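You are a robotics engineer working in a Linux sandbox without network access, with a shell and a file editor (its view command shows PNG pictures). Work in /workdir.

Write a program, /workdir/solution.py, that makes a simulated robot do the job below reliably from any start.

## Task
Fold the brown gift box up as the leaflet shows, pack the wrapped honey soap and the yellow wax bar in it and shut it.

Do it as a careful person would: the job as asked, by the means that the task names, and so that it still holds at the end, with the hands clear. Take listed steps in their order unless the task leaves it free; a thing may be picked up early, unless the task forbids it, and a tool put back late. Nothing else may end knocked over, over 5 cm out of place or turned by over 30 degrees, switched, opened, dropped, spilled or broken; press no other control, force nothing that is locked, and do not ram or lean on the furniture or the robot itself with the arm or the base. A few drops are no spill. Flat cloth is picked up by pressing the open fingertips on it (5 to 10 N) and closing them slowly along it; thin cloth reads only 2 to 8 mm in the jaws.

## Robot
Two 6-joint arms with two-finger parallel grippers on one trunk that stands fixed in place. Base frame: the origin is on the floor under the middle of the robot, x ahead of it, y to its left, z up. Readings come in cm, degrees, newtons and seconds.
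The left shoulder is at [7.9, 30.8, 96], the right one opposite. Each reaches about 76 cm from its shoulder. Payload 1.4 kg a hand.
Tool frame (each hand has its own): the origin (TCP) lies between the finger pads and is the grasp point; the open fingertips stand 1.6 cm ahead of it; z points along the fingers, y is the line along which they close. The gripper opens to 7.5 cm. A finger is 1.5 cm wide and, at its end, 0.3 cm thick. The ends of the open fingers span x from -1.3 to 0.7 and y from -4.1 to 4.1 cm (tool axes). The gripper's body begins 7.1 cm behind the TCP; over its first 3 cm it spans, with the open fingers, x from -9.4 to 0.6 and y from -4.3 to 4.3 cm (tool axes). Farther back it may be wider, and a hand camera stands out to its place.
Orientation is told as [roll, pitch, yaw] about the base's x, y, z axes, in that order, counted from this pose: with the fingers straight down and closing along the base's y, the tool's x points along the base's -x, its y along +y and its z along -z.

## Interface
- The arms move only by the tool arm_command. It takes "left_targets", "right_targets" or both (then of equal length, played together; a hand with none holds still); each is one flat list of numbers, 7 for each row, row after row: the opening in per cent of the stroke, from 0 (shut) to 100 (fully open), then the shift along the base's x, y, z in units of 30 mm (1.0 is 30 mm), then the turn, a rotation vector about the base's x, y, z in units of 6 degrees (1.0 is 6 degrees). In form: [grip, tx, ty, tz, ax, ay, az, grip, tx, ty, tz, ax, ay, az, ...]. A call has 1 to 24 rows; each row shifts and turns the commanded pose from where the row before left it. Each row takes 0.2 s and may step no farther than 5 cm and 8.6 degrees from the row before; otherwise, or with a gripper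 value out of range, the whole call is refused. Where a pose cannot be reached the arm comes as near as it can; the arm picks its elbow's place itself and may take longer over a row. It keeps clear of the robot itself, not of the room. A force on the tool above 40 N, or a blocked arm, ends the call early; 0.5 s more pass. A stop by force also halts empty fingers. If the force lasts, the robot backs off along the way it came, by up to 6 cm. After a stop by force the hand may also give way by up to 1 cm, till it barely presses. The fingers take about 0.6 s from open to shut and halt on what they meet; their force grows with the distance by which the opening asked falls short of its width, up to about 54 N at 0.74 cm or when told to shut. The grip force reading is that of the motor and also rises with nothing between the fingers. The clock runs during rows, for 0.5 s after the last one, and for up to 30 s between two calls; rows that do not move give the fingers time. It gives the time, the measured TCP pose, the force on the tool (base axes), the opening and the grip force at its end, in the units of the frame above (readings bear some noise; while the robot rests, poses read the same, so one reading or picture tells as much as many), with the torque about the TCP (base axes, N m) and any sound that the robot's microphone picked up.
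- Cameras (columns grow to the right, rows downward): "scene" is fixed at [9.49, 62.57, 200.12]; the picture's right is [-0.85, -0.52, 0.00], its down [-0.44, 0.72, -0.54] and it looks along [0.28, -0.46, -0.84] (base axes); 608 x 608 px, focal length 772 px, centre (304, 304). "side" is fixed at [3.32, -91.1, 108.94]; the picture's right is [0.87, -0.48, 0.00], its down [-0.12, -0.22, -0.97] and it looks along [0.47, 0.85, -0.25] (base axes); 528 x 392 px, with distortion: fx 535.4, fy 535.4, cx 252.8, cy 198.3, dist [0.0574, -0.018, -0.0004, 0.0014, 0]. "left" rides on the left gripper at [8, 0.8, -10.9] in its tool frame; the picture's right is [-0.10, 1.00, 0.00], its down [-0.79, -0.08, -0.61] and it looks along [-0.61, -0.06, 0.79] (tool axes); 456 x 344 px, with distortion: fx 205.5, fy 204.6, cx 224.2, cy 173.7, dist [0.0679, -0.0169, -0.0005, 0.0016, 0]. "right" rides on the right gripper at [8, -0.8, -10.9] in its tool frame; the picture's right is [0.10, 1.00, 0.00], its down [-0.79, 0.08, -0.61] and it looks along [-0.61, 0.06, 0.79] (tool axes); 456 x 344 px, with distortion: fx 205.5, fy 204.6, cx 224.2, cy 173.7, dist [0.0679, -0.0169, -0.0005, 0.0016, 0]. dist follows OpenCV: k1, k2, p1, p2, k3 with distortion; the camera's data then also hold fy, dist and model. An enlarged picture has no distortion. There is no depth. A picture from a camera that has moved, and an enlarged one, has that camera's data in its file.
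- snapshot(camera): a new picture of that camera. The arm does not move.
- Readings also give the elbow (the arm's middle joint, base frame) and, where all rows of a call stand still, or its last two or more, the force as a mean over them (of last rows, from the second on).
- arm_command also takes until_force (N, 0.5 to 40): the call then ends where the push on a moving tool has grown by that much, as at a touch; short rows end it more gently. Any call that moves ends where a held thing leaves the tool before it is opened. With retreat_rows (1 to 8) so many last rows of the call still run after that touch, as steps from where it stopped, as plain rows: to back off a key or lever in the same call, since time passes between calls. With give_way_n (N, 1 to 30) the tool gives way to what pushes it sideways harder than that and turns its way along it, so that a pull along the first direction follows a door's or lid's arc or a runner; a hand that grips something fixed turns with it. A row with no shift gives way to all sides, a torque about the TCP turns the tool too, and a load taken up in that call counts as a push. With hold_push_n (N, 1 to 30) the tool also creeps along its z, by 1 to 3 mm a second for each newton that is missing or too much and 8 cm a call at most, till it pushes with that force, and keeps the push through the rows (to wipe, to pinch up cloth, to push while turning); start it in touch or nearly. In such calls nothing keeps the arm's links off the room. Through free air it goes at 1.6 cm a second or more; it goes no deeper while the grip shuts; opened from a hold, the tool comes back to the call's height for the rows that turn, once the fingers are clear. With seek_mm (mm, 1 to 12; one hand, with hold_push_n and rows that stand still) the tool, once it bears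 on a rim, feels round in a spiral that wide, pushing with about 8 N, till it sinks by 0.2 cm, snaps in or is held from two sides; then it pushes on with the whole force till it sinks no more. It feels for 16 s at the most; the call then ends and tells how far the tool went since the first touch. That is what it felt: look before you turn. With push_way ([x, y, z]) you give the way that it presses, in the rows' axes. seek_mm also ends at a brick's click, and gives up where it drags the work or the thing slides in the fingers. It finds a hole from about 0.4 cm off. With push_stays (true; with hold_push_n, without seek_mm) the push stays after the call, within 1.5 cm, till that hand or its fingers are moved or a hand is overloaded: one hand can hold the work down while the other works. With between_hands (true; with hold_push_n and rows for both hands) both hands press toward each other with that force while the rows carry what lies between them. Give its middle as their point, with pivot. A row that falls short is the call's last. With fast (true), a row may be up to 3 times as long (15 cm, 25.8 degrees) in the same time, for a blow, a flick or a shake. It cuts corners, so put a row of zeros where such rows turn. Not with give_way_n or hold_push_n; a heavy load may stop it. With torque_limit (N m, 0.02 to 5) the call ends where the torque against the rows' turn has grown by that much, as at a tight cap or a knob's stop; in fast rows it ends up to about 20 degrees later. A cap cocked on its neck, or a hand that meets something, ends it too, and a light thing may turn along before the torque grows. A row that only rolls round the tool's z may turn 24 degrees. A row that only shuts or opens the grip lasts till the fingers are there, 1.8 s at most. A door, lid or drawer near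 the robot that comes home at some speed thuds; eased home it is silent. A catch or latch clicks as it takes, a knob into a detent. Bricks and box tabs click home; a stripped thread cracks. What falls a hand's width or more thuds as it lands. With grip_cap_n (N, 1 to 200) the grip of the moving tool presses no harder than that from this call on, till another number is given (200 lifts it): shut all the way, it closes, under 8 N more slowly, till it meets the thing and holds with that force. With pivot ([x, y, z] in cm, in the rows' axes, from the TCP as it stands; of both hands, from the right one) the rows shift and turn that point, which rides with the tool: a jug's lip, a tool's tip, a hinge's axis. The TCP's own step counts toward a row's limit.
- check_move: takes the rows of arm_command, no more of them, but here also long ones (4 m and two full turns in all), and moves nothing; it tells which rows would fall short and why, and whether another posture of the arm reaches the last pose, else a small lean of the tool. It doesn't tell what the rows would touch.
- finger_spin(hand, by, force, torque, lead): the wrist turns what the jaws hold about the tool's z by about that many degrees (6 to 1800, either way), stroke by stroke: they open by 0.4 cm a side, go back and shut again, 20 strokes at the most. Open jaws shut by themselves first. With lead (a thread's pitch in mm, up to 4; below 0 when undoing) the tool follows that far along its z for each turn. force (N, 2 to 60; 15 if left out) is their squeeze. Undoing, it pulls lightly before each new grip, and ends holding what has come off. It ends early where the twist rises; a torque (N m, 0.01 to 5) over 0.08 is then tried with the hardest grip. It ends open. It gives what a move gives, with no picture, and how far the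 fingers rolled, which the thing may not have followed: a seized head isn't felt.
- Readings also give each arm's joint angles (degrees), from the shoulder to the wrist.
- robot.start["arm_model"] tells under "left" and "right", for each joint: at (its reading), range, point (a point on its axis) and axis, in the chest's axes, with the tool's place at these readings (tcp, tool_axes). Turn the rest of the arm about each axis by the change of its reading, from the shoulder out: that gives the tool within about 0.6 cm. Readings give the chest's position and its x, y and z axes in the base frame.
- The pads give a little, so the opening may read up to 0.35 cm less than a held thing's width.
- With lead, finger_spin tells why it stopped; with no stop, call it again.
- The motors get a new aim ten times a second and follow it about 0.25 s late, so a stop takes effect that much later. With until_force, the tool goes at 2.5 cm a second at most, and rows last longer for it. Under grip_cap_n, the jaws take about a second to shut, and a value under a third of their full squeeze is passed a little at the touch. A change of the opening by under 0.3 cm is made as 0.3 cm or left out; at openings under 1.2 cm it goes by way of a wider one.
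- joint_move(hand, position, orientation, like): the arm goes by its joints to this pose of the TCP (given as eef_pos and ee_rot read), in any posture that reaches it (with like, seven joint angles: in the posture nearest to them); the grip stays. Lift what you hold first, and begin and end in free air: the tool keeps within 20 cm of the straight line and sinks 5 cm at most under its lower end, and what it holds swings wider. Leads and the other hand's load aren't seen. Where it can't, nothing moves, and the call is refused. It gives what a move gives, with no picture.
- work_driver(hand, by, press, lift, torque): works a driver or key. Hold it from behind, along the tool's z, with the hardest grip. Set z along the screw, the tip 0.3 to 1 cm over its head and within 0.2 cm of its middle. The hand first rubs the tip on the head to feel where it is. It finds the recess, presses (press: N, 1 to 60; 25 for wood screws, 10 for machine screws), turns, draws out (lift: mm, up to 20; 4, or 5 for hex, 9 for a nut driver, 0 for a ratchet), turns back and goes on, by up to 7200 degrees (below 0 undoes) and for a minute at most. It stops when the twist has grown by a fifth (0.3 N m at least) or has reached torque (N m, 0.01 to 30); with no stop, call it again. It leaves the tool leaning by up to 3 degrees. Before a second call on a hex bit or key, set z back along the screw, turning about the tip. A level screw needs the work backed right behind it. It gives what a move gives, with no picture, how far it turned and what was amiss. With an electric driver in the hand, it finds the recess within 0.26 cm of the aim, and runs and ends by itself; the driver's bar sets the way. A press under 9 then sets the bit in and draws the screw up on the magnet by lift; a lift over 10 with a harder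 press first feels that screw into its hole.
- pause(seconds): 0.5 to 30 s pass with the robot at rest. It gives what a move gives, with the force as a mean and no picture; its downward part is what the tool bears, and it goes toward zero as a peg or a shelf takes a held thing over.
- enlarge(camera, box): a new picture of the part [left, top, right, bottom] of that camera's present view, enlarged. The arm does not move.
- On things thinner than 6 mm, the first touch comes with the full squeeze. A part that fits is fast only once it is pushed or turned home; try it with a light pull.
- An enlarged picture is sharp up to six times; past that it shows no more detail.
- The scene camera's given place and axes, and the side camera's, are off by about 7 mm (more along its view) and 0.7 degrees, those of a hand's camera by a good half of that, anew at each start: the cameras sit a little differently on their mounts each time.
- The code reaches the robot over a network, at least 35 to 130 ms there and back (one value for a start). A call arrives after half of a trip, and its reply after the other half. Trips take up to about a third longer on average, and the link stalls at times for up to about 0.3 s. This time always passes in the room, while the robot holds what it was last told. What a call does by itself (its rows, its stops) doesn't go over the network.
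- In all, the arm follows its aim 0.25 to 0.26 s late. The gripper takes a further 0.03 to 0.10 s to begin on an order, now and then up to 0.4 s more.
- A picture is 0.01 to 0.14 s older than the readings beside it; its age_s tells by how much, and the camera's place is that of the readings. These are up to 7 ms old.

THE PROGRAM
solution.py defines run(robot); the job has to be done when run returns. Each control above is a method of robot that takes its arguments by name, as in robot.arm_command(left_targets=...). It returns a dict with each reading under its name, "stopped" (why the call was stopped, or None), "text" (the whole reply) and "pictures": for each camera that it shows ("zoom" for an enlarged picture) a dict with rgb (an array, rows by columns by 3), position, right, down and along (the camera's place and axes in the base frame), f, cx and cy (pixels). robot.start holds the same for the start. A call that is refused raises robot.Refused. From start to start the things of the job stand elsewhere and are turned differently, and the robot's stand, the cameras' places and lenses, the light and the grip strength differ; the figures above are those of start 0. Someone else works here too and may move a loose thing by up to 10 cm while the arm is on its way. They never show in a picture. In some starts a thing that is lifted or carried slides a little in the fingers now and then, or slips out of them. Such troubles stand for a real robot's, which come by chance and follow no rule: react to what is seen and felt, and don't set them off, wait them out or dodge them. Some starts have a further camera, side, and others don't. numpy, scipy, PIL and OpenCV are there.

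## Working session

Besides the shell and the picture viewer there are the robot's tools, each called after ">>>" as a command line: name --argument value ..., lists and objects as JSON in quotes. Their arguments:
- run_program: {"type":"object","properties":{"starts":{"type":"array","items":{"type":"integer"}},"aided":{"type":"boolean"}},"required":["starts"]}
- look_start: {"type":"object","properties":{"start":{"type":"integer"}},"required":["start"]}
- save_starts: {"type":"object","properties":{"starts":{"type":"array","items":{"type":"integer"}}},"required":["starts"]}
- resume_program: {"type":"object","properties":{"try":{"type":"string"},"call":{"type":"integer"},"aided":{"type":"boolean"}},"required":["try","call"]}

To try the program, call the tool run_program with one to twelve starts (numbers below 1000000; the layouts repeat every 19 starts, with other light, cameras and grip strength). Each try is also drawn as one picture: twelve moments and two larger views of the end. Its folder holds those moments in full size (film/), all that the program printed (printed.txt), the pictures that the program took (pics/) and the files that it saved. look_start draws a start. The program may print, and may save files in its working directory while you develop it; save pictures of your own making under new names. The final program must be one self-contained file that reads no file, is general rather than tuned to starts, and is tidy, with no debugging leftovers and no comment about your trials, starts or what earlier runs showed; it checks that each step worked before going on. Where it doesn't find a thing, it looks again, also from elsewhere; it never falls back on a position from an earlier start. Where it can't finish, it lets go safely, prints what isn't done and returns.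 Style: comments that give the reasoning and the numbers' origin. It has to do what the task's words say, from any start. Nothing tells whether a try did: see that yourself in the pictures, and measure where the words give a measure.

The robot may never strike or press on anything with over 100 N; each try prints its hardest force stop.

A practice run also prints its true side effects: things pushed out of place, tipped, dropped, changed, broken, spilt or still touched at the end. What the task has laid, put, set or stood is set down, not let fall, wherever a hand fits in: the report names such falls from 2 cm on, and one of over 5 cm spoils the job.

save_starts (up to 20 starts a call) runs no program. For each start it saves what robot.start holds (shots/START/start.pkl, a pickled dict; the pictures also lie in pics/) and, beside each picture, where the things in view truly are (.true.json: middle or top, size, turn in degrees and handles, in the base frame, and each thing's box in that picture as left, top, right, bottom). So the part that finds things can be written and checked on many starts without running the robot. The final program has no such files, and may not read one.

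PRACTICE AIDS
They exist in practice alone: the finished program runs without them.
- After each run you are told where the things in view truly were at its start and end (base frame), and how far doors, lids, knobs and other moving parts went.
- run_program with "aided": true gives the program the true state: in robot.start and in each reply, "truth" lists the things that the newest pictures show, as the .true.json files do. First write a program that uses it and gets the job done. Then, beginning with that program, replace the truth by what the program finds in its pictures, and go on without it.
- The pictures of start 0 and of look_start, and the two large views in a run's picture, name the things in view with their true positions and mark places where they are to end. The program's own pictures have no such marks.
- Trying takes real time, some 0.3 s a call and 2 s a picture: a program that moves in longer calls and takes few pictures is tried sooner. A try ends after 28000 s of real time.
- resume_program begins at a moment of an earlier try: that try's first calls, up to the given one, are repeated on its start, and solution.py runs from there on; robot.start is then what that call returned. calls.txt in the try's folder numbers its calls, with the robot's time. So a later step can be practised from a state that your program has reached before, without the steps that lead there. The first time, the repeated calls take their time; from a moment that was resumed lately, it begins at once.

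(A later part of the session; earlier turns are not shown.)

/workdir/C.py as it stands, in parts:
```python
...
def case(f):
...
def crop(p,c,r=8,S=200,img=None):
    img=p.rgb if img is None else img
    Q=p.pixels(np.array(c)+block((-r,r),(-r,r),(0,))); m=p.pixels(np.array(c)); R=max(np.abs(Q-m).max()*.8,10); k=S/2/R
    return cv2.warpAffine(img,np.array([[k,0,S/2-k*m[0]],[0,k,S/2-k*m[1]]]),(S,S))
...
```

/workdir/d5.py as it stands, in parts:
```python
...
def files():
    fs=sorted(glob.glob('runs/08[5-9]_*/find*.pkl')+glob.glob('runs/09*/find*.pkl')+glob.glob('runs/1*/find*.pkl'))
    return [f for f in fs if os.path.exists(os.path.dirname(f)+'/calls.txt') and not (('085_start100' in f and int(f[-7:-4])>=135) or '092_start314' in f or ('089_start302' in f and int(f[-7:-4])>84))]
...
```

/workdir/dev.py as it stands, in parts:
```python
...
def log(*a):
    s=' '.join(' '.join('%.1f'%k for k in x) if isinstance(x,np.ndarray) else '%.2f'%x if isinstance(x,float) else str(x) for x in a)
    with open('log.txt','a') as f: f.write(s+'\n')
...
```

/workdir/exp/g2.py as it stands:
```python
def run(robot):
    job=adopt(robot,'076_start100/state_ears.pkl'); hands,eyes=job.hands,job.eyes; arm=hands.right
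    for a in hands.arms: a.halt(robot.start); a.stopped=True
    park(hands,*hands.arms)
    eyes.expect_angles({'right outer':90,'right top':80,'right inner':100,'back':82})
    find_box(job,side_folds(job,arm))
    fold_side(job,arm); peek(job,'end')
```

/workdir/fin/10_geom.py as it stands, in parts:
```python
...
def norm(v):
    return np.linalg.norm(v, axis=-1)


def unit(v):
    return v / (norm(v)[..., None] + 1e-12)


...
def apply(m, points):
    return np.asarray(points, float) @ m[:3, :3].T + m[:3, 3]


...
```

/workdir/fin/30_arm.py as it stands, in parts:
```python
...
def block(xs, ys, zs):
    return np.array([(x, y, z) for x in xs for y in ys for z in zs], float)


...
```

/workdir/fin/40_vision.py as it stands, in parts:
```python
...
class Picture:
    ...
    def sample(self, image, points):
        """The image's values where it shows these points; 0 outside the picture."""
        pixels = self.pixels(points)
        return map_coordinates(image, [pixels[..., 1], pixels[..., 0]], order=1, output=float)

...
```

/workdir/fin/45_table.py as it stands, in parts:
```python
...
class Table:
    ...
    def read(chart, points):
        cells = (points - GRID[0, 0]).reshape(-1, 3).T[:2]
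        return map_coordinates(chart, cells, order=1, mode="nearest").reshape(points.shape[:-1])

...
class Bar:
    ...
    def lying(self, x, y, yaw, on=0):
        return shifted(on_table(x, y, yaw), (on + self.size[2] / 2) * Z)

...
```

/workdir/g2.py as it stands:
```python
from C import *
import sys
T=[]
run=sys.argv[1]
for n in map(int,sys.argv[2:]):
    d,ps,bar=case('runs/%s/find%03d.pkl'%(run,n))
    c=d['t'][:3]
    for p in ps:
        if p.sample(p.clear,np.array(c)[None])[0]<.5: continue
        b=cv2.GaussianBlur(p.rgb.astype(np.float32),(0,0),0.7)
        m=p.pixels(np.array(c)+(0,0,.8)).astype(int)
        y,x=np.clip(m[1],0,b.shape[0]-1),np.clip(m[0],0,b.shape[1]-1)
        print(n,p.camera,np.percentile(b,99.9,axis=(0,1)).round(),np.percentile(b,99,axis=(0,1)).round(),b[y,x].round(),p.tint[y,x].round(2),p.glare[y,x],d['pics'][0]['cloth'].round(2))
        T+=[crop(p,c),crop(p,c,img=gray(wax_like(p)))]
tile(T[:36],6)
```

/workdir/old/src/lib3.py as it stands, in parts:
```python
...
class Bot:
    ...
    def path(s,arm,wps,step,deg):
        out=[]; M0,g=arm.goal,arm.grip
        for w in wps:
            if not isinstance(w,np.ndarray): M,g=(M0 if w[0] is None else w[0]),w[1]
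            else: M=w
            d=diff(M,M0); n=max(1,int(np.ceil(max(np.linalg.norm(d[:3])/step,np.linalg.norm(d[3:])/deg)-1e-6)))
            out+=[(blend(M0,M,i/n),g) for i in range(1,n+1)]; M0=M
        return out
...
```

View /workdir/pics/sheet.png

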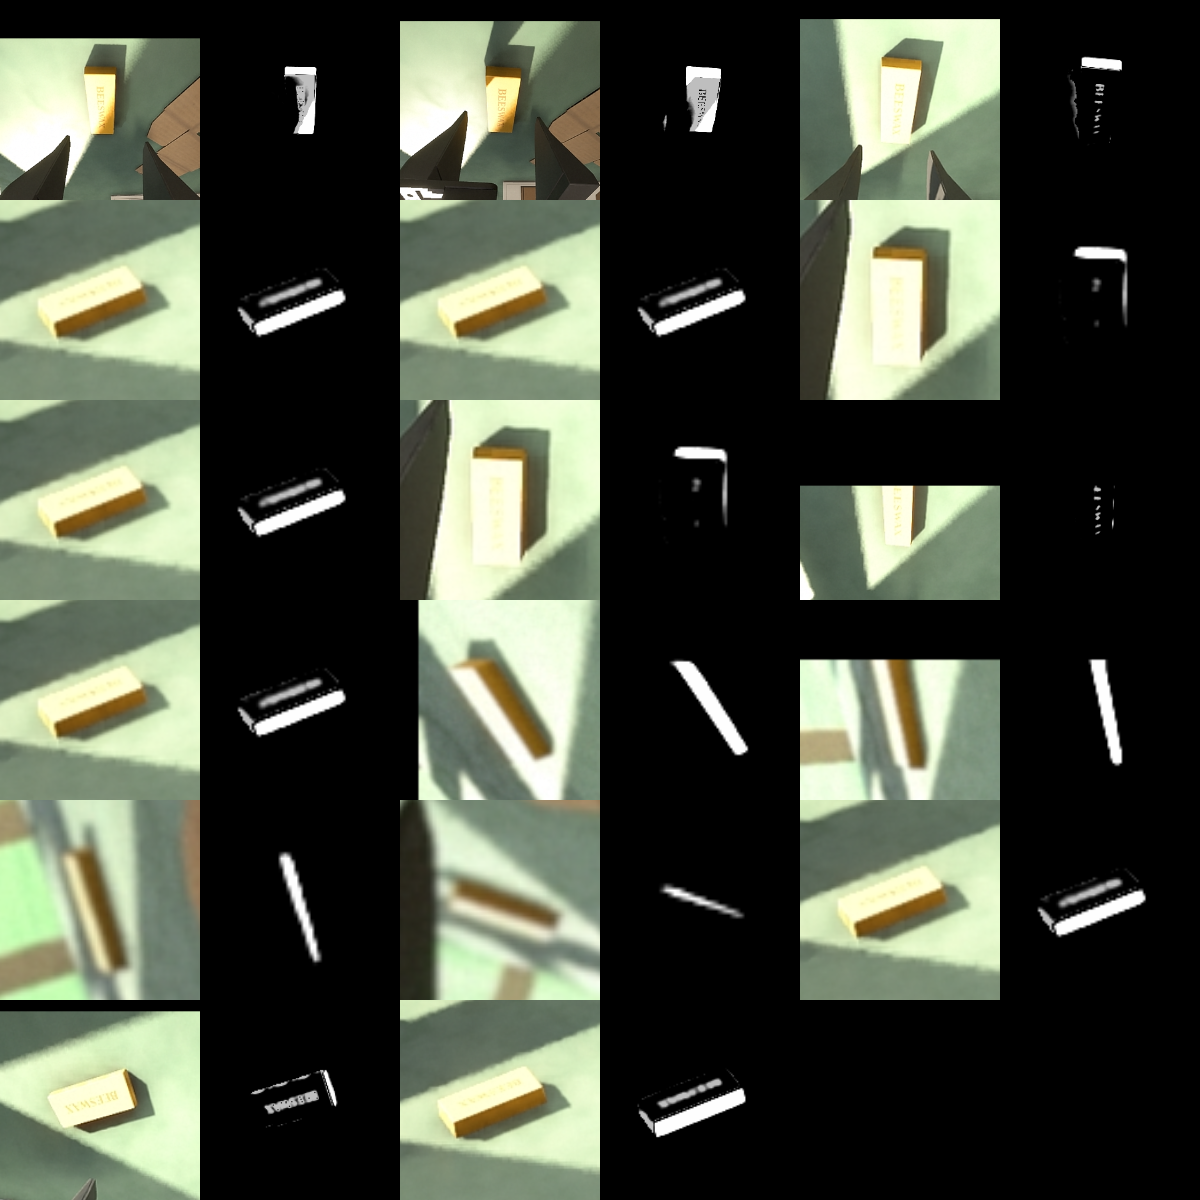

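```bash
cd /workdir; grep -n "wax\|MISHAP\|GONE\|STEP" runs/131_start391/log.txt | head -120; ls runs/131_start391/find* | tr '\n' ' ' | sed 's#runs/131_start391/##g' | cut -c1-900
```

```text
1:STEP lay the blank out 0
13:bar30 c51 wax  rll q1.00 at 34.0 -19.8 0.8 -13 (err -0.7 0.6 0.0 -0)
19:bar40 c79 wax  r q1.00 at 34.2 -19.5 0.8 -13 (err -0.5 0.9 0.0 -0)
20:bar42 c83 wax  r q1.00 at 34.0 -19.5 0.8 -11 (err -0.7 0.9 0.0 2)
21:bar44 c86 wax  r q1.00 at 34.0 -19.5 0.8 -11 (err -0.7 0.9 0.0 2)
22:bar46 c99 wax  r q0.18 at 39.6 -39.2 0.8 -1 (err -0.6 0.4 0.0 -1)
23:bar47 c99 wax  r q0.00 at 27.1 -40.9 0.8 -47 (err -13.1 -1.3 0.0 -47)
24:bar48 c99 wax  r q0.00 at 29.1 -53.9 0.8 46 (err -11.1 -14.3 0.0 46)
25:bar49 c99 wax  r q0.00 at 27.1 -44.9 0.8 -47 (err -13.1 -5.3 0.0 -47)
26:bar50 c99 wax  r q0.00 at 27.1 -35.9 0.8 34 (err -13.1 3.7 0.0 34)
27:bar52 c102 wax  s q0.00 at 40.6 -38.9 0.8 -2 (err 0.4 0.8 0.0 -2)
28:bar54 c104 wax  r q0.00 at 38.4 -42.5 0.8 -2 (err -1.8 -2.9 0.0 -2)
29:bar56 c106 wax  rr q-0.02 at 36.1 -42.5 0.8 -6 (err -4.1 -2.9 0.0 -6)
30:bar58 c108 wax  rrr q0.13 at 37.7 -38.4 0.8 1 (err -2.5 1.2 0.0 1)
31:bar59 c108 wax  r q0.00 at 33.5 41.8 0.8 34 (err -6.8 81.4 0.0 34)
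32:bar60 c108 wax  s q0.00 at 73.1 -11.9 0.8 -47 (err 32.9 27.7 0.0 -47)
33:bar62 c111 wax  rrr q0.13 at 37.7 -38.4 0.8 1 (err -2.5 1.2 0.0 1)
34:bar63 c111 wax  r q0.00 at 33.5 41.8 0.8 34 (err -6.8 81.4 0.0 34)
35:bar65 c113 wax  rrr q0.13 at 37.7 -38.4 0.8 1 (err -2.5 1.2 0.0 1)
36:bar66 c113 wax  lr q0.00 at 35.8 44.9 0.8 47 (err -4.4 84.5 0.0 47)
37:bar67 c113 wax  s q0.00 at 74.1 -11.9 0.8 46 (err 33.9 27.7 0.0 46)
38:bar69 c115 wax  rrr q0.13 at 37.7 -38.4 0.8 1 (err -2.5 1.2 0.0 1)
39:bar70 c115 wax  llr q0.00 at 35.0 44.1 0.8 44 (err -5.2 83.8 0.0 44)
40:bar71 c115 wax  rr q0.00 at 80.5 -47.8 0.8 -11 (err 40.2 -8.1 0.0 -11)
41:bar72 c115 wax  rr q0.00 at 34.1 -44.7 0.8 133 (err -6.1 -5.1 0.0 -47)
42:bar73 c115 wax  r q0.00 at 67.1 -57.9 0.8 -47 (err 26.9 -18.3 0.0 -47)
43:bar74 c115 wax  l q0.00 at 35.5 44.5 0.8 43 (err -4.7 84.1 0.0 43)
44:bar76 c117 wax  rlr q0.16 at 36.1 -38.5 0.8 3 (err -4.1 1.1 0.0 3)
45:bar77 c117 wax  rr q0.00 at 80.5 -47.8 0.8 -11 (err 40.2 -8.1 0.0 -11)
46:bar78 c117 wax  rr q0.00 at 34.1 -44.7 0.8 133 (err -6.1 -5.1 0.0 -47)
47:bar79 c117 wax  lll q0.00 at 35.6 44.8 0.8 44 (err -4.6 84.4 0.0 44)
48:bar80 c117 wax  r q0.00 at 37.8 -44.1 0.8 -38 (err -2.4 -4.5 0.0 -38)
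49:bar81 c117 wax  r q0.00 at 34.2 -44.9 0.8 134 (err -6.0 -5.3 0.0 -46)
50:bar83 c120 wax  rlr q0.16 at 36.1 -38.5 0.8 3 (err -4.1 1.1 0.0 3)
51:bar84 c120 wax  lll q0.00 at 35.6 44.8 0.8 44 (err -4.6 84.4 0.0 44)
52:bar85 c120 wax  rr q0.00 at 35.7 -45.1 0.8 122 (err -4.5 -5.5 0.0 -58)
53:bar86 c120 wax  rrl q0.00 at 76.5 -47.0 0.8 160 (err 36.3 -7.4 0.0 -20)
54:bar87 c120 wax  r q0.00 at 34.4 -44.9 0.8 133 (err -5.8 -5.2 0.0 -47)
55:MISHAP 120 the wax bar was not found
57:STEP lay the blank out 1
64:bar116 c178 wax  rll q0.78 at 39.6 -39.1 0.8 2 (err -0.6 0.5 0.0 2)
65:bar117 c178 wax  rll q0.76 at 39.6 -39.1 0.8 2 (err -0.6 0.5 0.0 2)
66:bar118 c178 wax  rll q0.71 at 38.9 -39.1 0.8 2 (err -1.3 0.5 0.0 2)
67:bar119 c178 wax  rlr q0.00 at 33.2 65.9 0.8 88 (err -7.0 105.5 0.0 88)
68:bar120 c178 wax  rr q0.00 at 36.9 65.9 0.8 87 (err -3.3 105.5 0.0 87)
81:STEP fold the back wall 0
95:STEP fold the front wall 0
100:STEP turn the box 0
103:STEP fold the right ears 0
110:STEP fold the left ears 0
117:STEP lock the right side 0
133:STEP lock the left side 0
149:STEP pack the soap and the wax bar 0
153:GONE soap 2.50
164:STEP pack the soap and the wax bar 1
165:bar194 c591 wax  r q0.57 at 39.2 -38.6 0.8 1 (err -1.0 1.0 0.0 1)
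166:bar195 c591 wax  r q0.54 at 40.1 -38.6 0.8 4 (err -0.1 1.0 0.0 4)
167:bar196 c591 wax  r q0.55 at 39.1 -38.7 0.8 2 (err -1.1 0.9 0.0 2)
168:bar197 c591 wax  r q0.49 at 31.9 -39.1 0.8 2 (err -8.3 0.5 0.0 2)
169:bar199 c595 wax  r q0.41 at 39.1 -38.7 0.8 -0 (err -1.1 0.9 0.0 0)
170:bar200 c595 wax  r q0.40 at 39.8 -38.6 0.8 2 (err -0.5 1.0 0.0 2)
171:bar201 c595 wax  r q0.42 at 39.2 -38.4 0.8 6 (err -1.0 1.2 0.0 6)
172:GONE wax bar 2.50
173:bar203 c598 wax  r q0.58 at 38.9 -38.7 0.8 2 (err -1.3 0.9 0.0 2)
174:bar204 c598 wax  r q0.57 at 38.6 -38.6 0.8 6 (err -1.6 1.0 0.0 6)
175:bar205 c598 wax  r q0.58 at 40.1 -38.3 0.8 6 (err -0.1 1.3 0.0 6)
176:bar206 c598 wax  r q0.00 at 32.4 -37.4 0.8 146 (err -7.8 2.2 0.0 -34)
177:bar207 c598 wax  r q0.00 at 31.1 -54.9 0.8 -47 (err -9.1 -15.3 0.0 -47)
178:bar209 c601 wax  r q0.44 at 39.2 -38.7 0.8 2 (err -1.0 0.9 0.0 2)
179:bar210 c601 wax  r q0.24 at 43.6 -38.4 0.8 6 (err 3.4 1.2 0.0 6)
180:bar211 c601 wax  r q0.00 at 30.1 -54.9 0.8 -47 (err -10.1 -15.3 0.0 -47)
181:bar213 c604 wax  s q0.00 at 44.4 -40.8 0.8 133 (err 4.2 -1.1 0.0 -47)
182:bar215 c606 wax  r q0.00 at 37.6 -42.6 0.8 -0 (err -2.6 -3.0 0.0 0)
183:bar217 c608 wax  rr q-0.01 at 35.2 -42.6 0.8 1 (err -5.0 -3.0 0.0 1)
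184:bar219 c610 wax  rrr q0.10 at 35.0 -38.5 0.8 4 (err -5.2 1.1 0.0 4)
185:bar220 c610 wax  rrr q0.03 at 33.7 -41.9 0.8 46 (err -6.5 -2.3 0.0 46)
187:bar223 c619 wax  rrl q0.18 at 39.4 -38.1 0.8 2 (err -0.8 1.5 0.0 2)
188:bar224 c619 wax  rrl q0.02 at 33.7 -41.9 0.8 46 (err -6.5 -2.3 0.0 46)
189:bar225 c619 wax  l q0.00 at 67.1 -23.9 0.8 -47 (err 26.9 15.7 0.0 -47)
190:bar227 c621 wax  rrl q0.18 at 39.4 -38.1 0.8 2 (err -0.8 1.5 0.0 2)
191:bar228 c621 wax  rrl q0.02 at 33.7 -41.9 0.8 46 (err -6.5 -2.3 0.0 46)
192:bar229 c621 wax  rr q0.00 at 79.7 -48.1 0.8 -13 (err 39.5 -8.5 0.0 -13)
193:bar230 c621 wax  r q0.00 at 65.1 -57.9 0.8 -47 (err 24.9 -18.3 0.0 -47)
194:bar231 c621 wax  rr q0.00 at 79.9 -48.2 0.8 -19 (err 39.7 -8.6 0.0 -19)
195:bar232 c621 wax  llr q0.00 at 45.9 53.8 0.8 29 (err 5.7 93.4 0.0 29)
196:bar234 c623 wax  rrl q0.18 at 39.4 -38.1 0.8 2 (err -0.8 1.5 0.0 2)
197:bar235 c623 wax  rrl q0.02 at 33.7 -41.9 0.8 46 (err -6.5 -2.3 0.0 46)
198:bar236 c623 wax  rr q0.00 at 79.5 -48.2 0.8 -10 (err 39.3 -8.6 0.0 -10)
199:bar237 c623 wax  rr q0.00 at 71.8 -56.6 0.8 -43 (err 31.6 -17.0 0.0 -43)
200:bar238 c623 wax  rr q0.00 at 78.9 -48.2 0.8 -20 (err 38.7 -8.6 0.0 -20)
201:bar239 c623 wax  r q0.00 at 68.1 -57.9 0.8 -47 (err 27.9 -18.3 0.0 -47)
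202:bar241 c625 wax  rrl q0.18 at 39.4 -38.1 0.8 2 (err -0.8 1.5 0.0 2)
203:bar242 c625 wax  rrl q0.02 at 33.7 -41.9 0.8 46 (err -6.5 -2.3 0.0 46)
204:bar243 c625 wax  rr q0.00 at 79.5 -48.2 0.8 -10 (err 39.3 -8.6 0.0 -10)
205:bar244 c625 wax  rl q0.00 at 34.7 -45.3 0.8 134 (err -5.5 -5.7 0.0 -46)
206:bar245 c625 wax  rrl q0.00 at 68.9 -21.3 0.8 20 (err 28.7 18.3 0.0 20)
207:bar246 c625 wax  ll q0.00 at 32.2 46.9 0.8 70 (err -8.0 86.5 0.0 70)
209:bar249 c634 wax  rrr q0.20 at 39.6 -38.5 0.8 1 (err -0.6 1.1 0.0 1)
210:bar250 c634 wax  rrr q0.00 at 33.1 -41.9 0.8 43 (err -7.1 -2.3 0.0 43)
211:bar251 c634 wax  rrl q0.00 at 32.8 -45.9 0.8 115 (err -7.4 -6.3 0.0 -65)
212:bar252 c634 wax  rrr q0.00 at 68.9 -21.2 0.8 28 (err 28.7 18.4 0.0 28)
213:bar253 c634 wax  rrr q0.20 at 39.5 -38.3 0.8 5 (err -0.8 1.3 0.0 5)
214:bar254 c634 wax  rll q0.00 at 32.6 46.9 0.8 79 (err -7.6 86.5 0.0 79)
215:MISHAP 634 the wax bar was not found
218:bar257 c649 wax  r q0.44 at 39.5 -38.8 0.8 2 (err -0.7 0.8 0.0 2)
219:bar258 c649 wax  r q0.42 at 39.5 -38.9 0.8 2 (err -0.8 0.8 0.0 2)
220:bar259 c649 wax  r q0.00 at 38.1 -55.9 0.8 -47 (err -2.1 -16.3 0.0 -47)
221:bar260 c649 wax  r q0.00 at 24.1 -40.9 0.8 -47 (err -16.1 -1.3 0.0 -47)
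222:bar262 c652 wax  s q0.00 at 39.9 -38.7 0.8 2 (err -0.3 0.9 0.0 2)
223:bar264 c654 wax  r q0.00 at 37.5 -42.5 0.8 -1 (err -2.7 -2.9 0.0 -1)
224:bar266 c656 wax  rr q-0.02 at 35.1 -42.5 0.8 -2 (err -5.1 -2.9 0.0 -2)
225:bar268 c658 wax  rrr q-0.02 at 35.2 -42.7 0.8 -5 (err -5.0 -3.1 0.0 -5)
227:bar271 c667 wax  rlr q0.11 at 35.0 -38.3 0.8 7 (err -5.2 1.3 0.0 7)
228:bar273 c669 wax  rlr q0.11 at 35.0 -38.3 0.8 7 (err -5.2 1.3 0.0 7)
229:bar274 c669 wax  r q0.00 at 66.1 -57.9 0.8 -47 (err 25.9 -18.3 0.0 -47)
230:bar275 c669 wax  rr q0.00 at 80.6 -48.2 0.8 -12 (err 40.4 -8.6 0.0 -12)
231:bar276 c669 wax  rr q0.00 at 69.9 -54.8 0.8 -29 (err 29.7 -15.1 0.0 -29)
232:bar277 c669 wax  rrl q0.02 at 33.2 -41.9 0.8 37 (err -7.0 -2.3 0.0 37)
233:bar278 c669 wax  llr q0.00 at 46.9 55.6 0.8 45 (err 6.7 95.2 0.0 45)
234:bar280 c671 wax  rlr q0.11 at 35.0 -38.3 0.8 7 (err -5.2 1.3 0.0 7)
find026.pkl find029.pkl find031.pkl find033.pkl find035.pkl find037.pkl find039.pkl find041.pkl find043.pkl find045.pkl find051.pkl find053.pkl find055.pkl find057.pkl find061.pkl find064.pkl find068.pkl find075.pkl find082.pkl find113.pkl find115.pkl find173.pkl find175.pkl find178.pkl find181.pkl find183.pkl find185.pkl find190.pkl find193.pkl find198.pkl find202.pkl find208.pkl find212.pkl find214.pkl find216.pkl find218.pkl find222.pkl find226.pkl find233.pkl find240.pkl find248.pkl find256.pkl find261.pkl find263.pkl find265.pkl find267.pkl find270.pkl find272.pkl find279.pkl find286.pkl find294.pkl find302.pkl find305.pkl find307.pkl find309.pkl find311.pkl find314.pkl find317.pkl find324.pkl find331.pkl find339.pkl find347.pkl find351.pkl find353.pkl find355.pkl find358.pkl find361.pkl find363.pkl find370.pkl find377.pkl find385.pkl find393.pkl find397.pkl find399.pkl find401.pkl 
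```

```bash
cd /workdir; cat fin/55_arrange*
```

```text
# ======================================================================================
# Arranging the table. The hands lean well only from their own sides, so the blank is
# folded in two places: first with its lid to one side, then turned with its lid far.
# ======================================================================================

FLAT_RIM = RIM_POINT[::4] * (1, 1, 0)
BASE_RIM = RIM_POINT[np.abs(RIM_POINT[:, 1]) < 5.6][::3] * (1, 1, 0)    # with both walls up
# Spots to press on: the middles of the larger panels.
PRESS_SPOTS = np.array([(u * s, v, CARD) for s in (1, -1) for u, v in (
    (5, -8.5), (5, 0), (5, 8.5), (4.5, 17), (4, 25), (11.3, -8.3), (11.3, 8.3), (10.8, 17.5),
    (12.5, 0), (19, 0))])
PACKING_LEANS = (33, 30, 36, 26)    # at which the hand fits between the front wall and the lid


def route(table, start, goal, rim, middle=ZERO):
    """Poses from start to goal that keep a rim off the leaflet, and what that way costs.
    The way may bulge to any side."""
    turn, a, b = wrap(yaw_of(goal) - yaw_of(start)), apply(start, middle), apply(goal, middle)
    shares = np.linspace(0, 1, 2 + int(norm(b - a) / 1.2 + abs(turn) / 4))
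    straight = np.array([shifted(about(a, Z, s * turn), s * (b - a)) @ start for s in shares])
    rims, bow = np.array([apply(m, rim) for m in straight]), sin(180 * shares)[:, None]

    def cost(bulge):
        room = table.room(rims + (bow * bulge)[:, None]).min(axis=1)
        inside = table.inside(a + shares[:, None] * (b - a) + bow * bulge)
        return (np.mean(np.maximum(1.5 - room, 0) ** 2) * 10 + np.mean(np.maximum(7 - inside, 0) ** 2)
                + 0.1 * norm(bulge))

    bulge = min(block((-5, -2.5, 0, 3), (-6, -3, 0, 3, 6), (0,)), key=cost)
    return [shifted(m, k * bulge) for m, k in zip(straight, bow)], cost(bulge)


def choose_places(table, box):
    """Where to fold the walls, and where to do the rest: the poses that suit the arms best,
    with the floor on the table and room behind the box."""
    def second_cost(x):
        room = table.room(block((x + 6,), (-12, -6, 0, 6, 12), (0,))).min()
        return abs(x - 38) + 2 * max(0, 11 - room) + 3 * max(0, 8 - table.inside(x * X))

    second = on_table(min(np.arange(35, 40.1, 0.5), key=second_cost), 0, -90)

    def first_cost(place):
        return (0.3 * abs(place[0, 3] - 33) + max(0, 8 - table.inside(place[:3, 3]))
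                + 0.04 * abs(wrap(yaw_of(place) - yaw_of(box)))
                + route(table, box, place, FLAT_RIM, CENTROID)[1]
                + route(table, place, second, BASE_RIM)[1])

    return min((on_table(x, 0, yaw) for x in (31.5, 33, 34.5) for yaw in (5, 175)), key=first_cost), second


def pointing(arm, place):
    """The shut fingertip at a place. The farther that is, the more the hand has to lean; close to
    the robot it leans the other way, which keeps its camera off the stand."""
    away, close = (place - arm.points[1]) * (1, 1, 0), np.interp(place[0], (19, 26), (1, 0))
    bearing = np.degrees(np.arctan2(away[1], away[0])) * (1 - close)
    lean = np.interp(norm(away), (25, 40, 50, 60, 68), (0, 8, 20, 34, 43)) - 28 * close
    return tool_at(place, rot(Z, bearing) @ rot(Y, -lean) @ rot(Z, -0.55 * bearing) @ DOWN)


def drag(hands, tracks):
    """Press a fingertip of each given arm on something and move it along its track. The pads
    grip (friction 1) better than things do on the cloth (0.7)."""
    paths = {arm: [pointing(arm, place) for place in track] for arm, track in tracks.items()}

    def all_move(waypoints, step):
        first, *second = (waypoints(arm, path) for arm, path in paths.items())
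        hands.move(next(iter(paths)), *first, beside=sum(second, []), step=step)

    def pulling(arm, path):
        ways = unit(np.diff(tracks[arm], axis=0))
        return [To(m, force=6 * (0.7 * way - Z)) for m, way in zip(path[1:], ways)]

    for arm in paths:
        arm.bias = np.zeros(6)
    all_move(lambda arm, path: [To(shifted(path[0], 7 * Z), 0, ZERO, TIP)], 3)
    all_move(lambda arm, path: [shifted(path[0], Z)], 2)
    all_move(lambda arm, path: [path[0], To(force=-6 * Z)], 0.4)
    all_move(pulling, 3)
    # Lift from where the fingers are, not from where they were aimed, or they drag on.
    all_move(lambda arm, path: [To(hands.where(arm), force=-6 * Z), To(force=ZERO),
                                shifted(hands.where(arm), Z), shifted(hands.where(arm), 9 * Z)], 3)


def plan_stroke(job, way):
    """Two fingertip tracks, far apart, that carry the blank along as much of a way as can be."""
    hands, table = job.hands, job.table
    tracks = np.stack([apply(m, PRESS_SPOTS) for m in way], axis=1)
    # The fingers creep over the card by up to a third of their way, and must not leave it.
    crept = np.stack([apply(inverse(m), apply(m, PRESS_SPOTS) * 4 / 3 - tracks[:, 0] / 3) for m in way], axis=1)
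    usable = on_blank(crept) & (table.inside(tracks) > 2.5) & (table.room(tracks) > 11) & (tracks[..., 0] > 26)
    left, right = (usable & (norm(tracks[..., :2] - arm.points[1, :2]) < 58)
                   & (arm.side * tracks[..., 1] > -9) for arm in hands.arms)
    apart = tracks[:, None, :, 1] - tracks[None, :, :, 1]
    counts = np.cumprod(left[:, None] & right[None] & (apart > 19), axis=2)[..., :14].sum(axis=2)
    merit = counts + 0.2 * np.minimum(norm(tracks[:, None, 0] - tracks[None, :, 0]), 32)
    for best in np.argsort(-merit, axis=None)[:25]:
        pair = np.unravel_index(best, merit.shape)
        count = counts[pair]
        stroke = {arm: tracks[i, :count] for arm, i in zip(hands.arms, pair)}
        if count > 1 and all(arm.reaches([pointing(arm, p) for p in track[::-3]] + [pointing(arm, track[0])])
                             for arm, track in stroke.items()):
            return stroke, way[count - 1]
    raise Trouble("the hands find no hold on the blank")


def place_blank(job, goal, leeway=1):
    hands, eyes = job.hands, job.eyes
    for leeway in leeway + np.maximum(np.arange(12) - 5, 0) / 5:     # less strict after many strokes
        miss = difference(goal, eyes.box)
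        if norm(miss[:3]) < 1.2 * leeway and abs(miss[5]) < 4 * leeway:
            return
        stroke, end = plan_stroke(job, route(job.table, eyes.box, goal, FLAT_RIM, CENTROID)[0])
        log("stroke", *[t[i][:2] for t in stroke.values() for i in (0, -1)], "to", end[:2, 3], yaw_of(end))  #DEV
        drag(hands, stroke)
        eyes.expect(end)
        eyes.look(moved=3)
    raise Trouble("the blank does not follow the fingers")


def grasp_on(bar, flip, lean):
    """The hand's pose in a bar's frame: across its width, the fingertips 0.75 over its bottom."""
    return tool_at((0.75 - bar.size[2] / 2) * Z, rot(Z, flip) @ rot(Y, -lean) @ DOWN)


def nearer_arm(hands, bar):
    return hands.left if bar.pose[1, 3] > 0 else hands.right


def footprint(bar, place):
    """The first two coordinates of the bar's four corners."""
    return apply(place, block((-1, 1), (-1, 1), (0,)) * bar.size / 2)[:, :2]


def in_box(job, bar):
    middle = apply(inverse(job.eyes.box), bar.pose[:3, 3])
    return bool(job.locked) and (np.abs(middle[:2]) < (SIDE, WALL)).all()


def plan_grasp(job, bar, leans, onward):
    """A grasp that is in reach, even if the bar should lie a little nearer to the robot than it
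    was seen, as are the poses to which onward(grasp) carries the bar."""
    arm, nearer = nearer_arm(job.hands, bar), shifted(bar.pose, -1.3 * X)
    for flip in sorted((0, 180), key=lambda flip: abs(wrap(yaw_of(bar.pose) + flip))):
        for lean in leans if abs(wrap(yaw_of(bar.pose) + flip)) < 100 else ():
            grasp = grasp_on(bar, flip, lean)
            poses = [m @ grasp for m in [shifted(nearer, 7 * Z), nearer, bar.pose] + onward(grasp)]
            body = apply(poses[2], hand_parts(OPEN)[2])
            if job.table.room(body).min() > -2 and job.hands.can_follow(arm, poses):
                return grasp
    return None


def peer_into_box(job, arm):
    """Pictures, among them one of the box's whole floor. For that the hand has to be turned,
    which it does beside the box, where its fins clear the lid."""
    x, y = job.eyes.box[0, 3] - 4.5, arm.side * job.eyes.box[1, 3]
    beside = hand_pose(arm, x, y + 27, 15, 8, 10, 85)
    job.hands.travel(arm, To(beside, OPEN), hand_pose(arm, x, y + 9, 12, 8, 10, 85))
    job.eyes.glance()
    job.hands.travel(arm, beside)
    park(job.hands, arm)
    return job.eyes.pictures


def look_for(job, bar, within=15):
    """Find a bar from where the hands are, else from a few other places at their own sides."""
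    hands, eyes = job.hands, job.eyes
    arm = nearer_arm(hands, bar) if bar.pose is not None else hands.left
    if bar.find([eyes.shoot(arm.name)], eyes.shape, within):
        return
    park(hands, *hands.arms)
    pictures = [eyes.shoot("scene", np.array([45, 0, TABLE]), 60)]
    for arm in (arm, hands.other(arm)):
        for place in SIDE_VIEWS:
            if bar.find(pictures, eyes.shape):
                return park(hands, *hands.arms)
            hands.travel(arm, hand_pose(arm, *place))
            pictures.append(eyes.shoot(arm.name))
        park(hands, arm)
        if job.locked:
            pictures += peer_into_box(job, arm)
    if not bar.find(pictures, eyes.shape):
        raise Trouble(f"the {bar.name} was not found")


def hover_over(hands, arm, tool, gap):
    """Go to 7 cm over a pose, in an arch."""
    hover = shifted(tool, 7 * Z)
    arch = min(8, norm(difference(hover, arm.aim.pose)[:2]) / 2)
    hands.travel(arm, To(blend(arm.aim.pose, shifted(hover, arch * Z), 0.7), gap, ZERO, TIP), hover)


def has_moved(bar, before):
    moved = difference(bar.pose, before)
    return norm(moved[:3]) > 1.5 or norm(moved[3:]) > 12


def go_down(job, arm, bar, grasp, wary):
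    """Lower the open hand round a bar. Someone may move that at any time, and a finger that
    comes down on it would stand it up. So look just over its top, and again before gripping."""
    for height, step in ((2.5, 1.5), (0, 0.8)):
        job.hands.move(arm, shifted(bar.pose @ grasp, height * Z), step=step)
        job.hands.settle(arm)
        seen = copy(bar)
        if wary and (not seen.find([job.eyes.shoot(arm.name)], job.eyes.shape, within=3)
                     or has_moved(seen, bar.pose)):
            log("GONE", bar.name, height)  #DEV
            return False
    return True


def tip_over(job, arm, bar):
    """Lay a bar flat that stands on its narrow side between the jaws: one finger pushes it away
    from the box, 0.75 cm under its top, till it is well past its balance."""
    across = bar.pose[:3, 1] * np.sign(bar.pose[:3, 1] @ (bar.pose - job.eyes.box)[:3, 3])
    top = shifted(arm.aim.pose, (bar.size[1] - 1.5) * Z)
    log("TIP", bar.name)  #DEV
    job.hands.grip(arm, OPEN)
    job.hands.move(arm, top, shifted(top, 5.5 * across), step=0.8)
    bar.pose = shifted(bar.pose, bar.size[1:].mean() * across)


def pick_up(job, bar, leans, onward, gap=OPEN):
    """Grip a bar where it lies. Returns the arm and the grasp, or None if none is in reach."""
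    hands, doubts = job.hands, 0
    for _ in range(7):
        arm, before, inside = nearer_arm(hands, bar), bar.pose, in_box(job, bar)
        grasp = plan_grasp(job, bar, leans, onward)
        if grasp is None:
            return None
        # In the box, the bar can't be seen well from right above, but it can't go far either.
        hover_over(hands, arm, bar.pose @ grasp, gap)
        if not inside:
            look_for(job, bar)
        if has_moved(bar, before):
            continue
        hover_over(hands, arm, bar.pose @ grasp, gap)       # glare may have made it look from elsewhere
        # A bar that is missed from close by time and again is only hard to see from there.
        if not go_down(job, arm, bar, grasp, wary=not inside and doubts < 2):
            doubts += 1
        elif abs(hands.grip(arm, 0, 20) - bar.size[1]) < 0.6:
            arm.trail = [arm.aim.pose]
            return arm, grasp
        elif abs(hands.gap(arm) - bar.size[2]) < 0.5 and not inside:
            tip_over(job, arm, bar)
        let_loose(hands, arm, gap)
        if inside:
            break
        look_for(job, bar)
    raise Trouble(f"the {bar.name} could not be gripped")


def carry(job, arm, bar, grasp, places, step):
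    """Take the bar in the jaws through these places."""
    for place in places:
        job.hands.move(arm, place @ grasp, step=step)
        if job.hands.gap(arm) < bar.size[1] - 0.6:
            raise Trouble(f"the {bar.name} slipped out")
        arm.trail.append(arm.aim.pose)
        bar.pose = place
    job.hands.settle(arm)


def let_loose(hands, arm, gap):
    arm.trail = []
    hands.grip(arm, min(gap, OPEN))
    hands.travel(arm, shifted(arm.aim.pose, 7 * Z), step=1.5)


def in_the_way(job, bar):
    """Does the bar lie where the card or the hands will come low over the table?"""
    zone = block(np.arange(22, 56), np.arange(-33, 34), (TABLE,))
    return bar.distance(zone).min() < 1 or bar.distance(job.swept).min() < 2.5


def spare_places(job, bar):
    """Places at the bar's side of the table that are out of the way, the handiest first."""
    side, trial = nearer_arm(job.hands, bar).side, copy(bar)
    others = np.array([b.pose[:3, 3] for b in job.bars if b is not bar])
    spots = block(np.arange(30, 58, 2), side * np.arange(24, 50, 1.5), (TABLE,))
    for spot in sorted(spots, key=lambda spot: norm(spot - (40, side * 39, TABLE))):
        trial.pose = bar.lying(*spot[:2], 0)
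        if (job.table.inside(spot) > 5 and job.table.room(spot) > 13 and norm(others - spot).min() > 12
                and not in_the_way(job, trial)):
            yield trial.pose


def draw_aside(job, bar):
    """Where a bar can't be gripped, draw it toward the hand's side with a fingertip on its top."""
    hands, arm = job.hands, nearer_arm(job.hands, bar)
    if bar.pose[0, 3] < 22:     # the stand hides it, except from a hand that looks along its foot
        hands.travel(arm, To(hand_pose(arm, 27, arm.side * bar.pose[1, 3] + 2, 12, 0, -15, 90), OPEN))
        look_for(job, bar)
        park(hands, arm)
    top, along = apply(bar.pose, bar.size * Z / 2), bar.pose[:3, 0] * np.sign(bar.pose[0, 0])
    if top[0] < 18:             # the robot lets no fingertip come nearer than x = 17
        top += (bar.size[0] / 2 - 1.8) * along
        top[0] = max(top[0], 17.3)
    pull = unit((np.array([42, 32 * arm.side, 0]) - top) * (1, 1, 0))
    drag(hands, {arm: top + np.arange(0, 10, 1.2)[:, None] * pull})
    bar.pose = shifted(bar.pose, 8 * pull)
    look_for(job, bar)
    park(hands, arm)


def set_aside(job, bar):
    """Carry a bar, a centimetre over the table, to where it is out of the way and lies straight."""
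    hands = job.hands
    place = next(spare_places(job, bar), None)
    if place is None:
        raise Trouble(f"there is no room for the {bar.name}")

    def onward(grasp):
        goal = place @ pose(rot(Z, 0 if grasp[1, 1] > 0 else 180))
        return [shifted(blend(bar.pose, goal, share), Z) for share in np.linspace(0, 1, 5)] + [goal]

    held = pick_up(job, bar, (12, 0, 24, 32), onward)
    if not held:
        return draw_aside(job, bar)
    arm, grasp = held
    *over, goal = onward(grasp)
    carry(job, arm, bar, grasp, over, 2)
    carry(job, arm, bar, grasp, [goal], 0.4)
    let_loose(hands, arm, bar.size[1] + 1.6)
    look_for(job, bar)
    park(hands, arm)


def take_stock(job):
    """Find the blank, the table and the bars."""
    eyes = job.eyes
    eyes.floor = []
    pictures = survey(job.hands, eyes, moved=30)
    job.table = Table(pictures, eyes.shape)
    eyes.ignore_floor(job.table.near_edge)
    job.bars = both_bars(job.table)
    for bar in job.bars:
        if not bar.find(pictures, eyes.shape):
            look_for(job, bar)


def arrange(job):
    """Find everything, set the bars aside and bring the blank to its first place."""
    hands, eyes = job.hands, job.eyes
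    take_stock(job)
    first, job.place = choose_places(job.table, eyes.box)
    job.first_place = first
    log("places", first[:2, 3], yaw_of(first), job.place[:2, 3])  #DEV
    job.swept = np.concatenate(
        [apply(m, FLAT_RIM) for m in route(job.table, eyes.box, first, FLAT_RIM, CENTROID)[0]]
        + [apply(m, BASE_RIM) for m in route(job.table, first, job.place, BASE_RIM)[0]])
    for bar in job.bars:
        for _ in range(4):
            if not in_the_way(job, bar) and plan_grasp(job, bar, PACKING_LEANS, lambda grasp: []) is not None:
                break
            set_aside(job, bar)
    eyes.look(moved=1)
    place_blank(job, first)
    # The fine work is done here, so this is where the arms should be known best.
    survey(hands, eyes, moved=0.3)
    place_blank(job, first)
    eyes.begin_folding()
```

```bash
cd /workdir; python3 g2.py 131_start391 45 51 53 55 193 198 202 208 113 115
```

```text
45 right [247. 247. 246.] [244. 246. 245.] [244. 246. 216.] [0.3 0.2] True [-0.13  0.1 ]
53 right [255. 255. 255.] [254. 255. 228.] [254. 254. 225.] [0.3 0.2] True [-0.15  0.06]
55 right [255. 255. 255.] [254. 255. 228.] [254. 254. 225.] [0.3 0.2] True [-0.15  0.06]
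55 right [253. 254. 254.] [251. 254. 253.] [252. 253. 221.] [0.3  0.21] True [-0.15  0.06]
193 right [239. 238. 237.] [235. 237. 237.] [234. 236. 193.] [0.3  0.28] True [-0.13  0.1 ]
198 right [249. 249. 249.] [246. 248. 248.] [247. 248. 206.] [0.3  0.26] True [-0.13  0.1 ]
202 right [254. 255. 255.] [253. 255. 255.] [252. 254. 208.] [0.3  0.27] True [-0.13  0.1 ]
208 right [255. 255. 255.] [255. 255. 255.] [255. 255. 213.] [0.3  0.25] True [-0.13  0.1 ]
113 left [232. 231. 197.] [226. 214. 190.] [192. 173. 144.] [0.22 0.18] False [-0.15  0.06]
113 right [245. 231. 208.] [216. 196. 161.] [250. 243. 210.] [0.3  0.22] True [-0.15  0.06]
113 right [245. 232. 206.] [233. 215. 186.] [233. 223. 191.] [0.17 0.1 ] False [-0.15  0.06]
113 right [253. 243. 219.] [244. 228. 201.] [186. 175. 146.] [0.18 0.13] False [-0.15  0.06]
113 right [252. 251. 245.] [247. 236. 219.] [158. 142. 107.] [0.23 0.28] False [-0.15  0.06]
113 right [236. 225. 202.] [233. 221. 197.] [201. 194. 166.] [0.16 0.09] False [-0.15  0.06]
115 left [246. 250. 222.] [227. 248. 201.] [245. 247. 206.] [0.3  0.26] True [-0.15  0.06]
115 left [238. 241. 243.] [236. 239. 242.] [237. 236. 201.] [0.3  0.24] True [-0.15  0.06]
115 left [255. 255. 255.] [254. 255. 255.] [232. 215. 142.] [0.2  0.38] False [-0.15  0.06]
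115 left [244. 246. 249.] [242. 245. 247.] [192. 166. 115.] [0.26 0.4 ] False [-0.15  0.06]
115 right [244. 243. 202.] [240. 238. 197.] [240. 242. 188.] [0.3  0.32] True [-0.15  0.06]
```

View /workdir/pics/sheet.png

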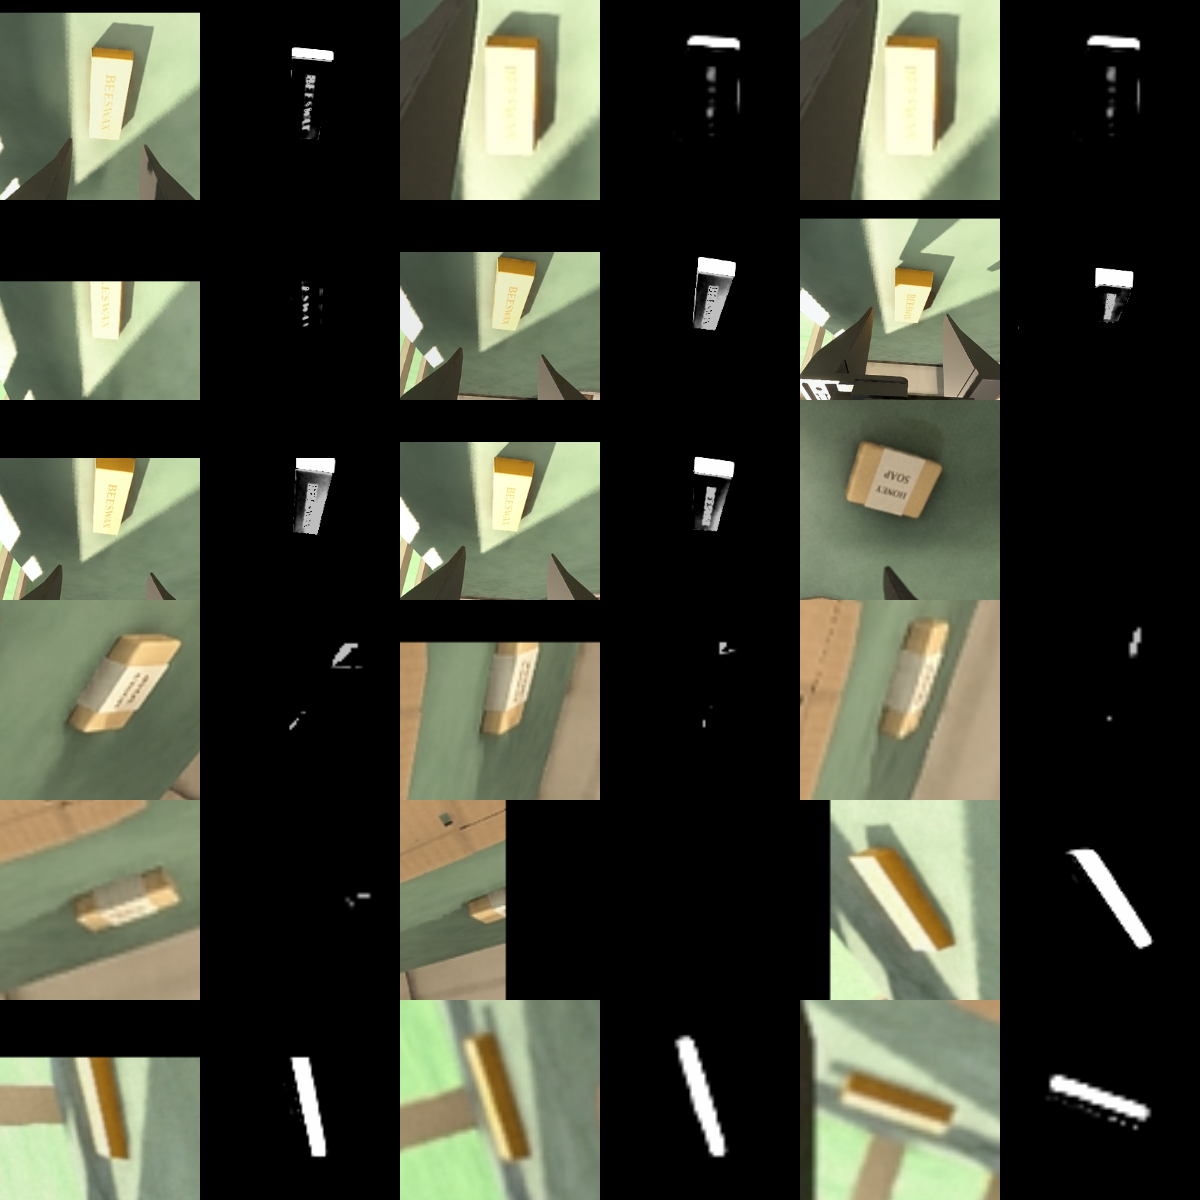

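```bash
cd /workdir; cat d5.py; nproc; ls runs/*/find*.pkl | wc -l; ls -d runs/* | sed 's/.*start//' | sort -nu | wc -l; ls shots | tr '\n' ' '; df -h /workdir | tail -1
```

```text
# candidates of all saved finds with their features
from C import *
import re,sys
from multiprocessing import Pool
def files():
    fs=sorted(glob.glob('runs/08[5-9]_*/find*.pkl')+glob.glob('runs/09*/find*.pkl')+glob.glob('runs/1*/find*.pkl'))
    return [f for f in fs if os.path.exists(os.path.dirname(f)+'/calls.txt') and not (('085_start100' in f and int(f[-7:-4])>=135) or '092_start314' in f or ('089_start302' in f and int(f[-7:-4])>84))]
def one(f):
    d,ps,bar=case(f)
    if d['t'] is None: return None
    errs=re.findall(r'box .*?\(err (\S+) (\S+)',open(os.path.dirname(f)+'/log.txt').read()); off=np.median(np.array(errs[-30:],float),axis=0)
    C=[]
    def note(b,p,M,q): C.append((q,''.join(x.camera[0] for x in p),M[:2,3]-d['t'][:2]-off,wrap(yaw_of(M)-d['t'][3],180)))
    V.dev_bar=note; V.dev_find=lambda *a:None
    ok=bar.find(ps,d['shape'],d['within'])
    e=(bar.pose[:2,3]-d['t'][:2]-off,wrap(yaw_of(bar.pose)-d['t'][3],180)) if ok else None
    return f,bar.name[:4],len(ps),e,C,d['t'][2]>75.08-(bar.name!='soap')*.1
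if __name__=='__main__':
    t0=time.time(); R=[r for r in Pool(os.cpu_count()).map(one,files(),4) if r]
    right=[];wrong=[];E={}
    for f,n,k,e,C,inside in R:
        for q,c,dp,da in C: (right if norm(dp)<1.8 and abs(da)<15 else wrong if norm(dp)>2.5 or abs(da)>25 else []).append((q,f[5:],n,c))
        if e is None: print(f[5:],n,k,'MISS',' '.join('%.2f%s%s'%(q,c,'*' if norm(dp)<1.8 and abs(da)<15 else '') for q,c,dp,da in C),'in'*bool(inside))
        else:
            E.setdefault((n,bool(inside)),[]).append((norm(e[0]),abs(e[1])))
            if norm(e[0])>1.1 or abs(e[1])>6: print(f[5:],n,k,'OFF',e[0],'%.0f'%e[1],'q%.2f %s'%max(C,key=lambda c:c[0])[:2],'in'*bool(inside))
    print('right low',[('%.2f'%r[0],r[1][:-4],r[2],r[3]) for r in sorted(right)[:10]]); print('wrong high',[('%.2f'%r[0],r[1][:-4],r[2],r[3]) for r in sorted(wrong)[::-1][:10]])
    print('right q',np.percentile([r[0] for r in right],[2,10,50]))
    for k,v in E.items(): print(k,len(v),np.percentile(v,[50,90],axis=0).T.ravel())
    print(len(R),time.time()-t0)
2
1951
113
0 1 10 1000 11 12 13 14 15 16 17 18 2 200 201 202 203 204 205 206 207 208 209 210 211 212 213 214 215 216 217 218 219 3 300 301 302 303 304 305 306 307 308 309 310 311 312 313 314 315 316 317 318 319 4 5 6 7 8 9 /dev/vda        252G   16G   67G  19% /
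```

```bash
cd /workdir; cat > g3.py <<'E'
# glare statistics on the true bar tops
from d5 import *
def st(f):
    d,ps,bar=case(f)
    if d['t'] is None: return []
    errs=re.findall(r'box .*?\(err (\S+) (\S+)',open(os.path.dirname(f)+'/log.txt').read()); off=np.median(np.array(errs[-30:],float),axis=0)
    M=bar.lying(*(d['t'][:2]+off),d['t'][3]); L,W,H=bar.size; out=[]
    for i,p in enumerate(ps):
        mid=apply(M,block(np.linspace(-1,1,7),np.linspace(-W/2+.8,W/2-.8,7),(H/2,)))
        end=apply(M,block((-3.1,-2.9,-2.7,2.7,2.9,3.1),np.linspace(-W/2+.8,W/2-.8,7),(H/2,)))
        if p.sample(p.clear,np.r_[mid,end]).mean()<.9 or p.f/norm(p.eye[:3,3]-M[:3,3])<4 or unit(p.eye[:3,3]-M[:3,3])[2]<.5: continue
        g=p.sample(p.glare.astype(np.float32),np.r_[mid,end]).mean()
        if g>.3:
            b=cv2.GaussianBlur(p.rgb.astype(np.float32),(0,0),0.7)
            col=lambda P:np.array([np.median(p.sample(b[...,k],P)) for k in range(3)])
            out.append((f,i,p.camera,p.n,bar.name,g,col(mid),col(end),M[:2,3],crop(p,M[:3,3],S=130)))
    return out
if __name__=='__main__':
    R=sum(Pool(2).map(st,files(),8),[]); pickle.dump(R,open('glare.pkl','wb')); print(len(R))
E
time python3 g3.py
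```

```text
multiprocessing.pool.RemoteTraceback: 
"""
Traceback (most recent call last):
  File "/workdir/g3.py", line 4, in st
    d,ps,bar=case(f)
             ~~~~^^^
  File "/workdir/C.py", line 9, in case
    rgb=np.array(Image.open(at[q['n']]).convert('RGB'))
                            ~~^^^^^^^^
KeyError: 3
"""

The above exception was the direct cause of the following exception:

Traceback (most recent call last):
  File "/workdir/g3.py", line 19, in <module>
    R=sum(Pool(2).map(st,files(),8),[]); pickle.dump(R,open('glare.pkl','wb')); print(len(R))
          ~~~~~~~~~~~^^^^^^^^^^^^^^
KeyError: 3

real	1m57.353s
user	3m38.391s
sys	0m7.212s
```

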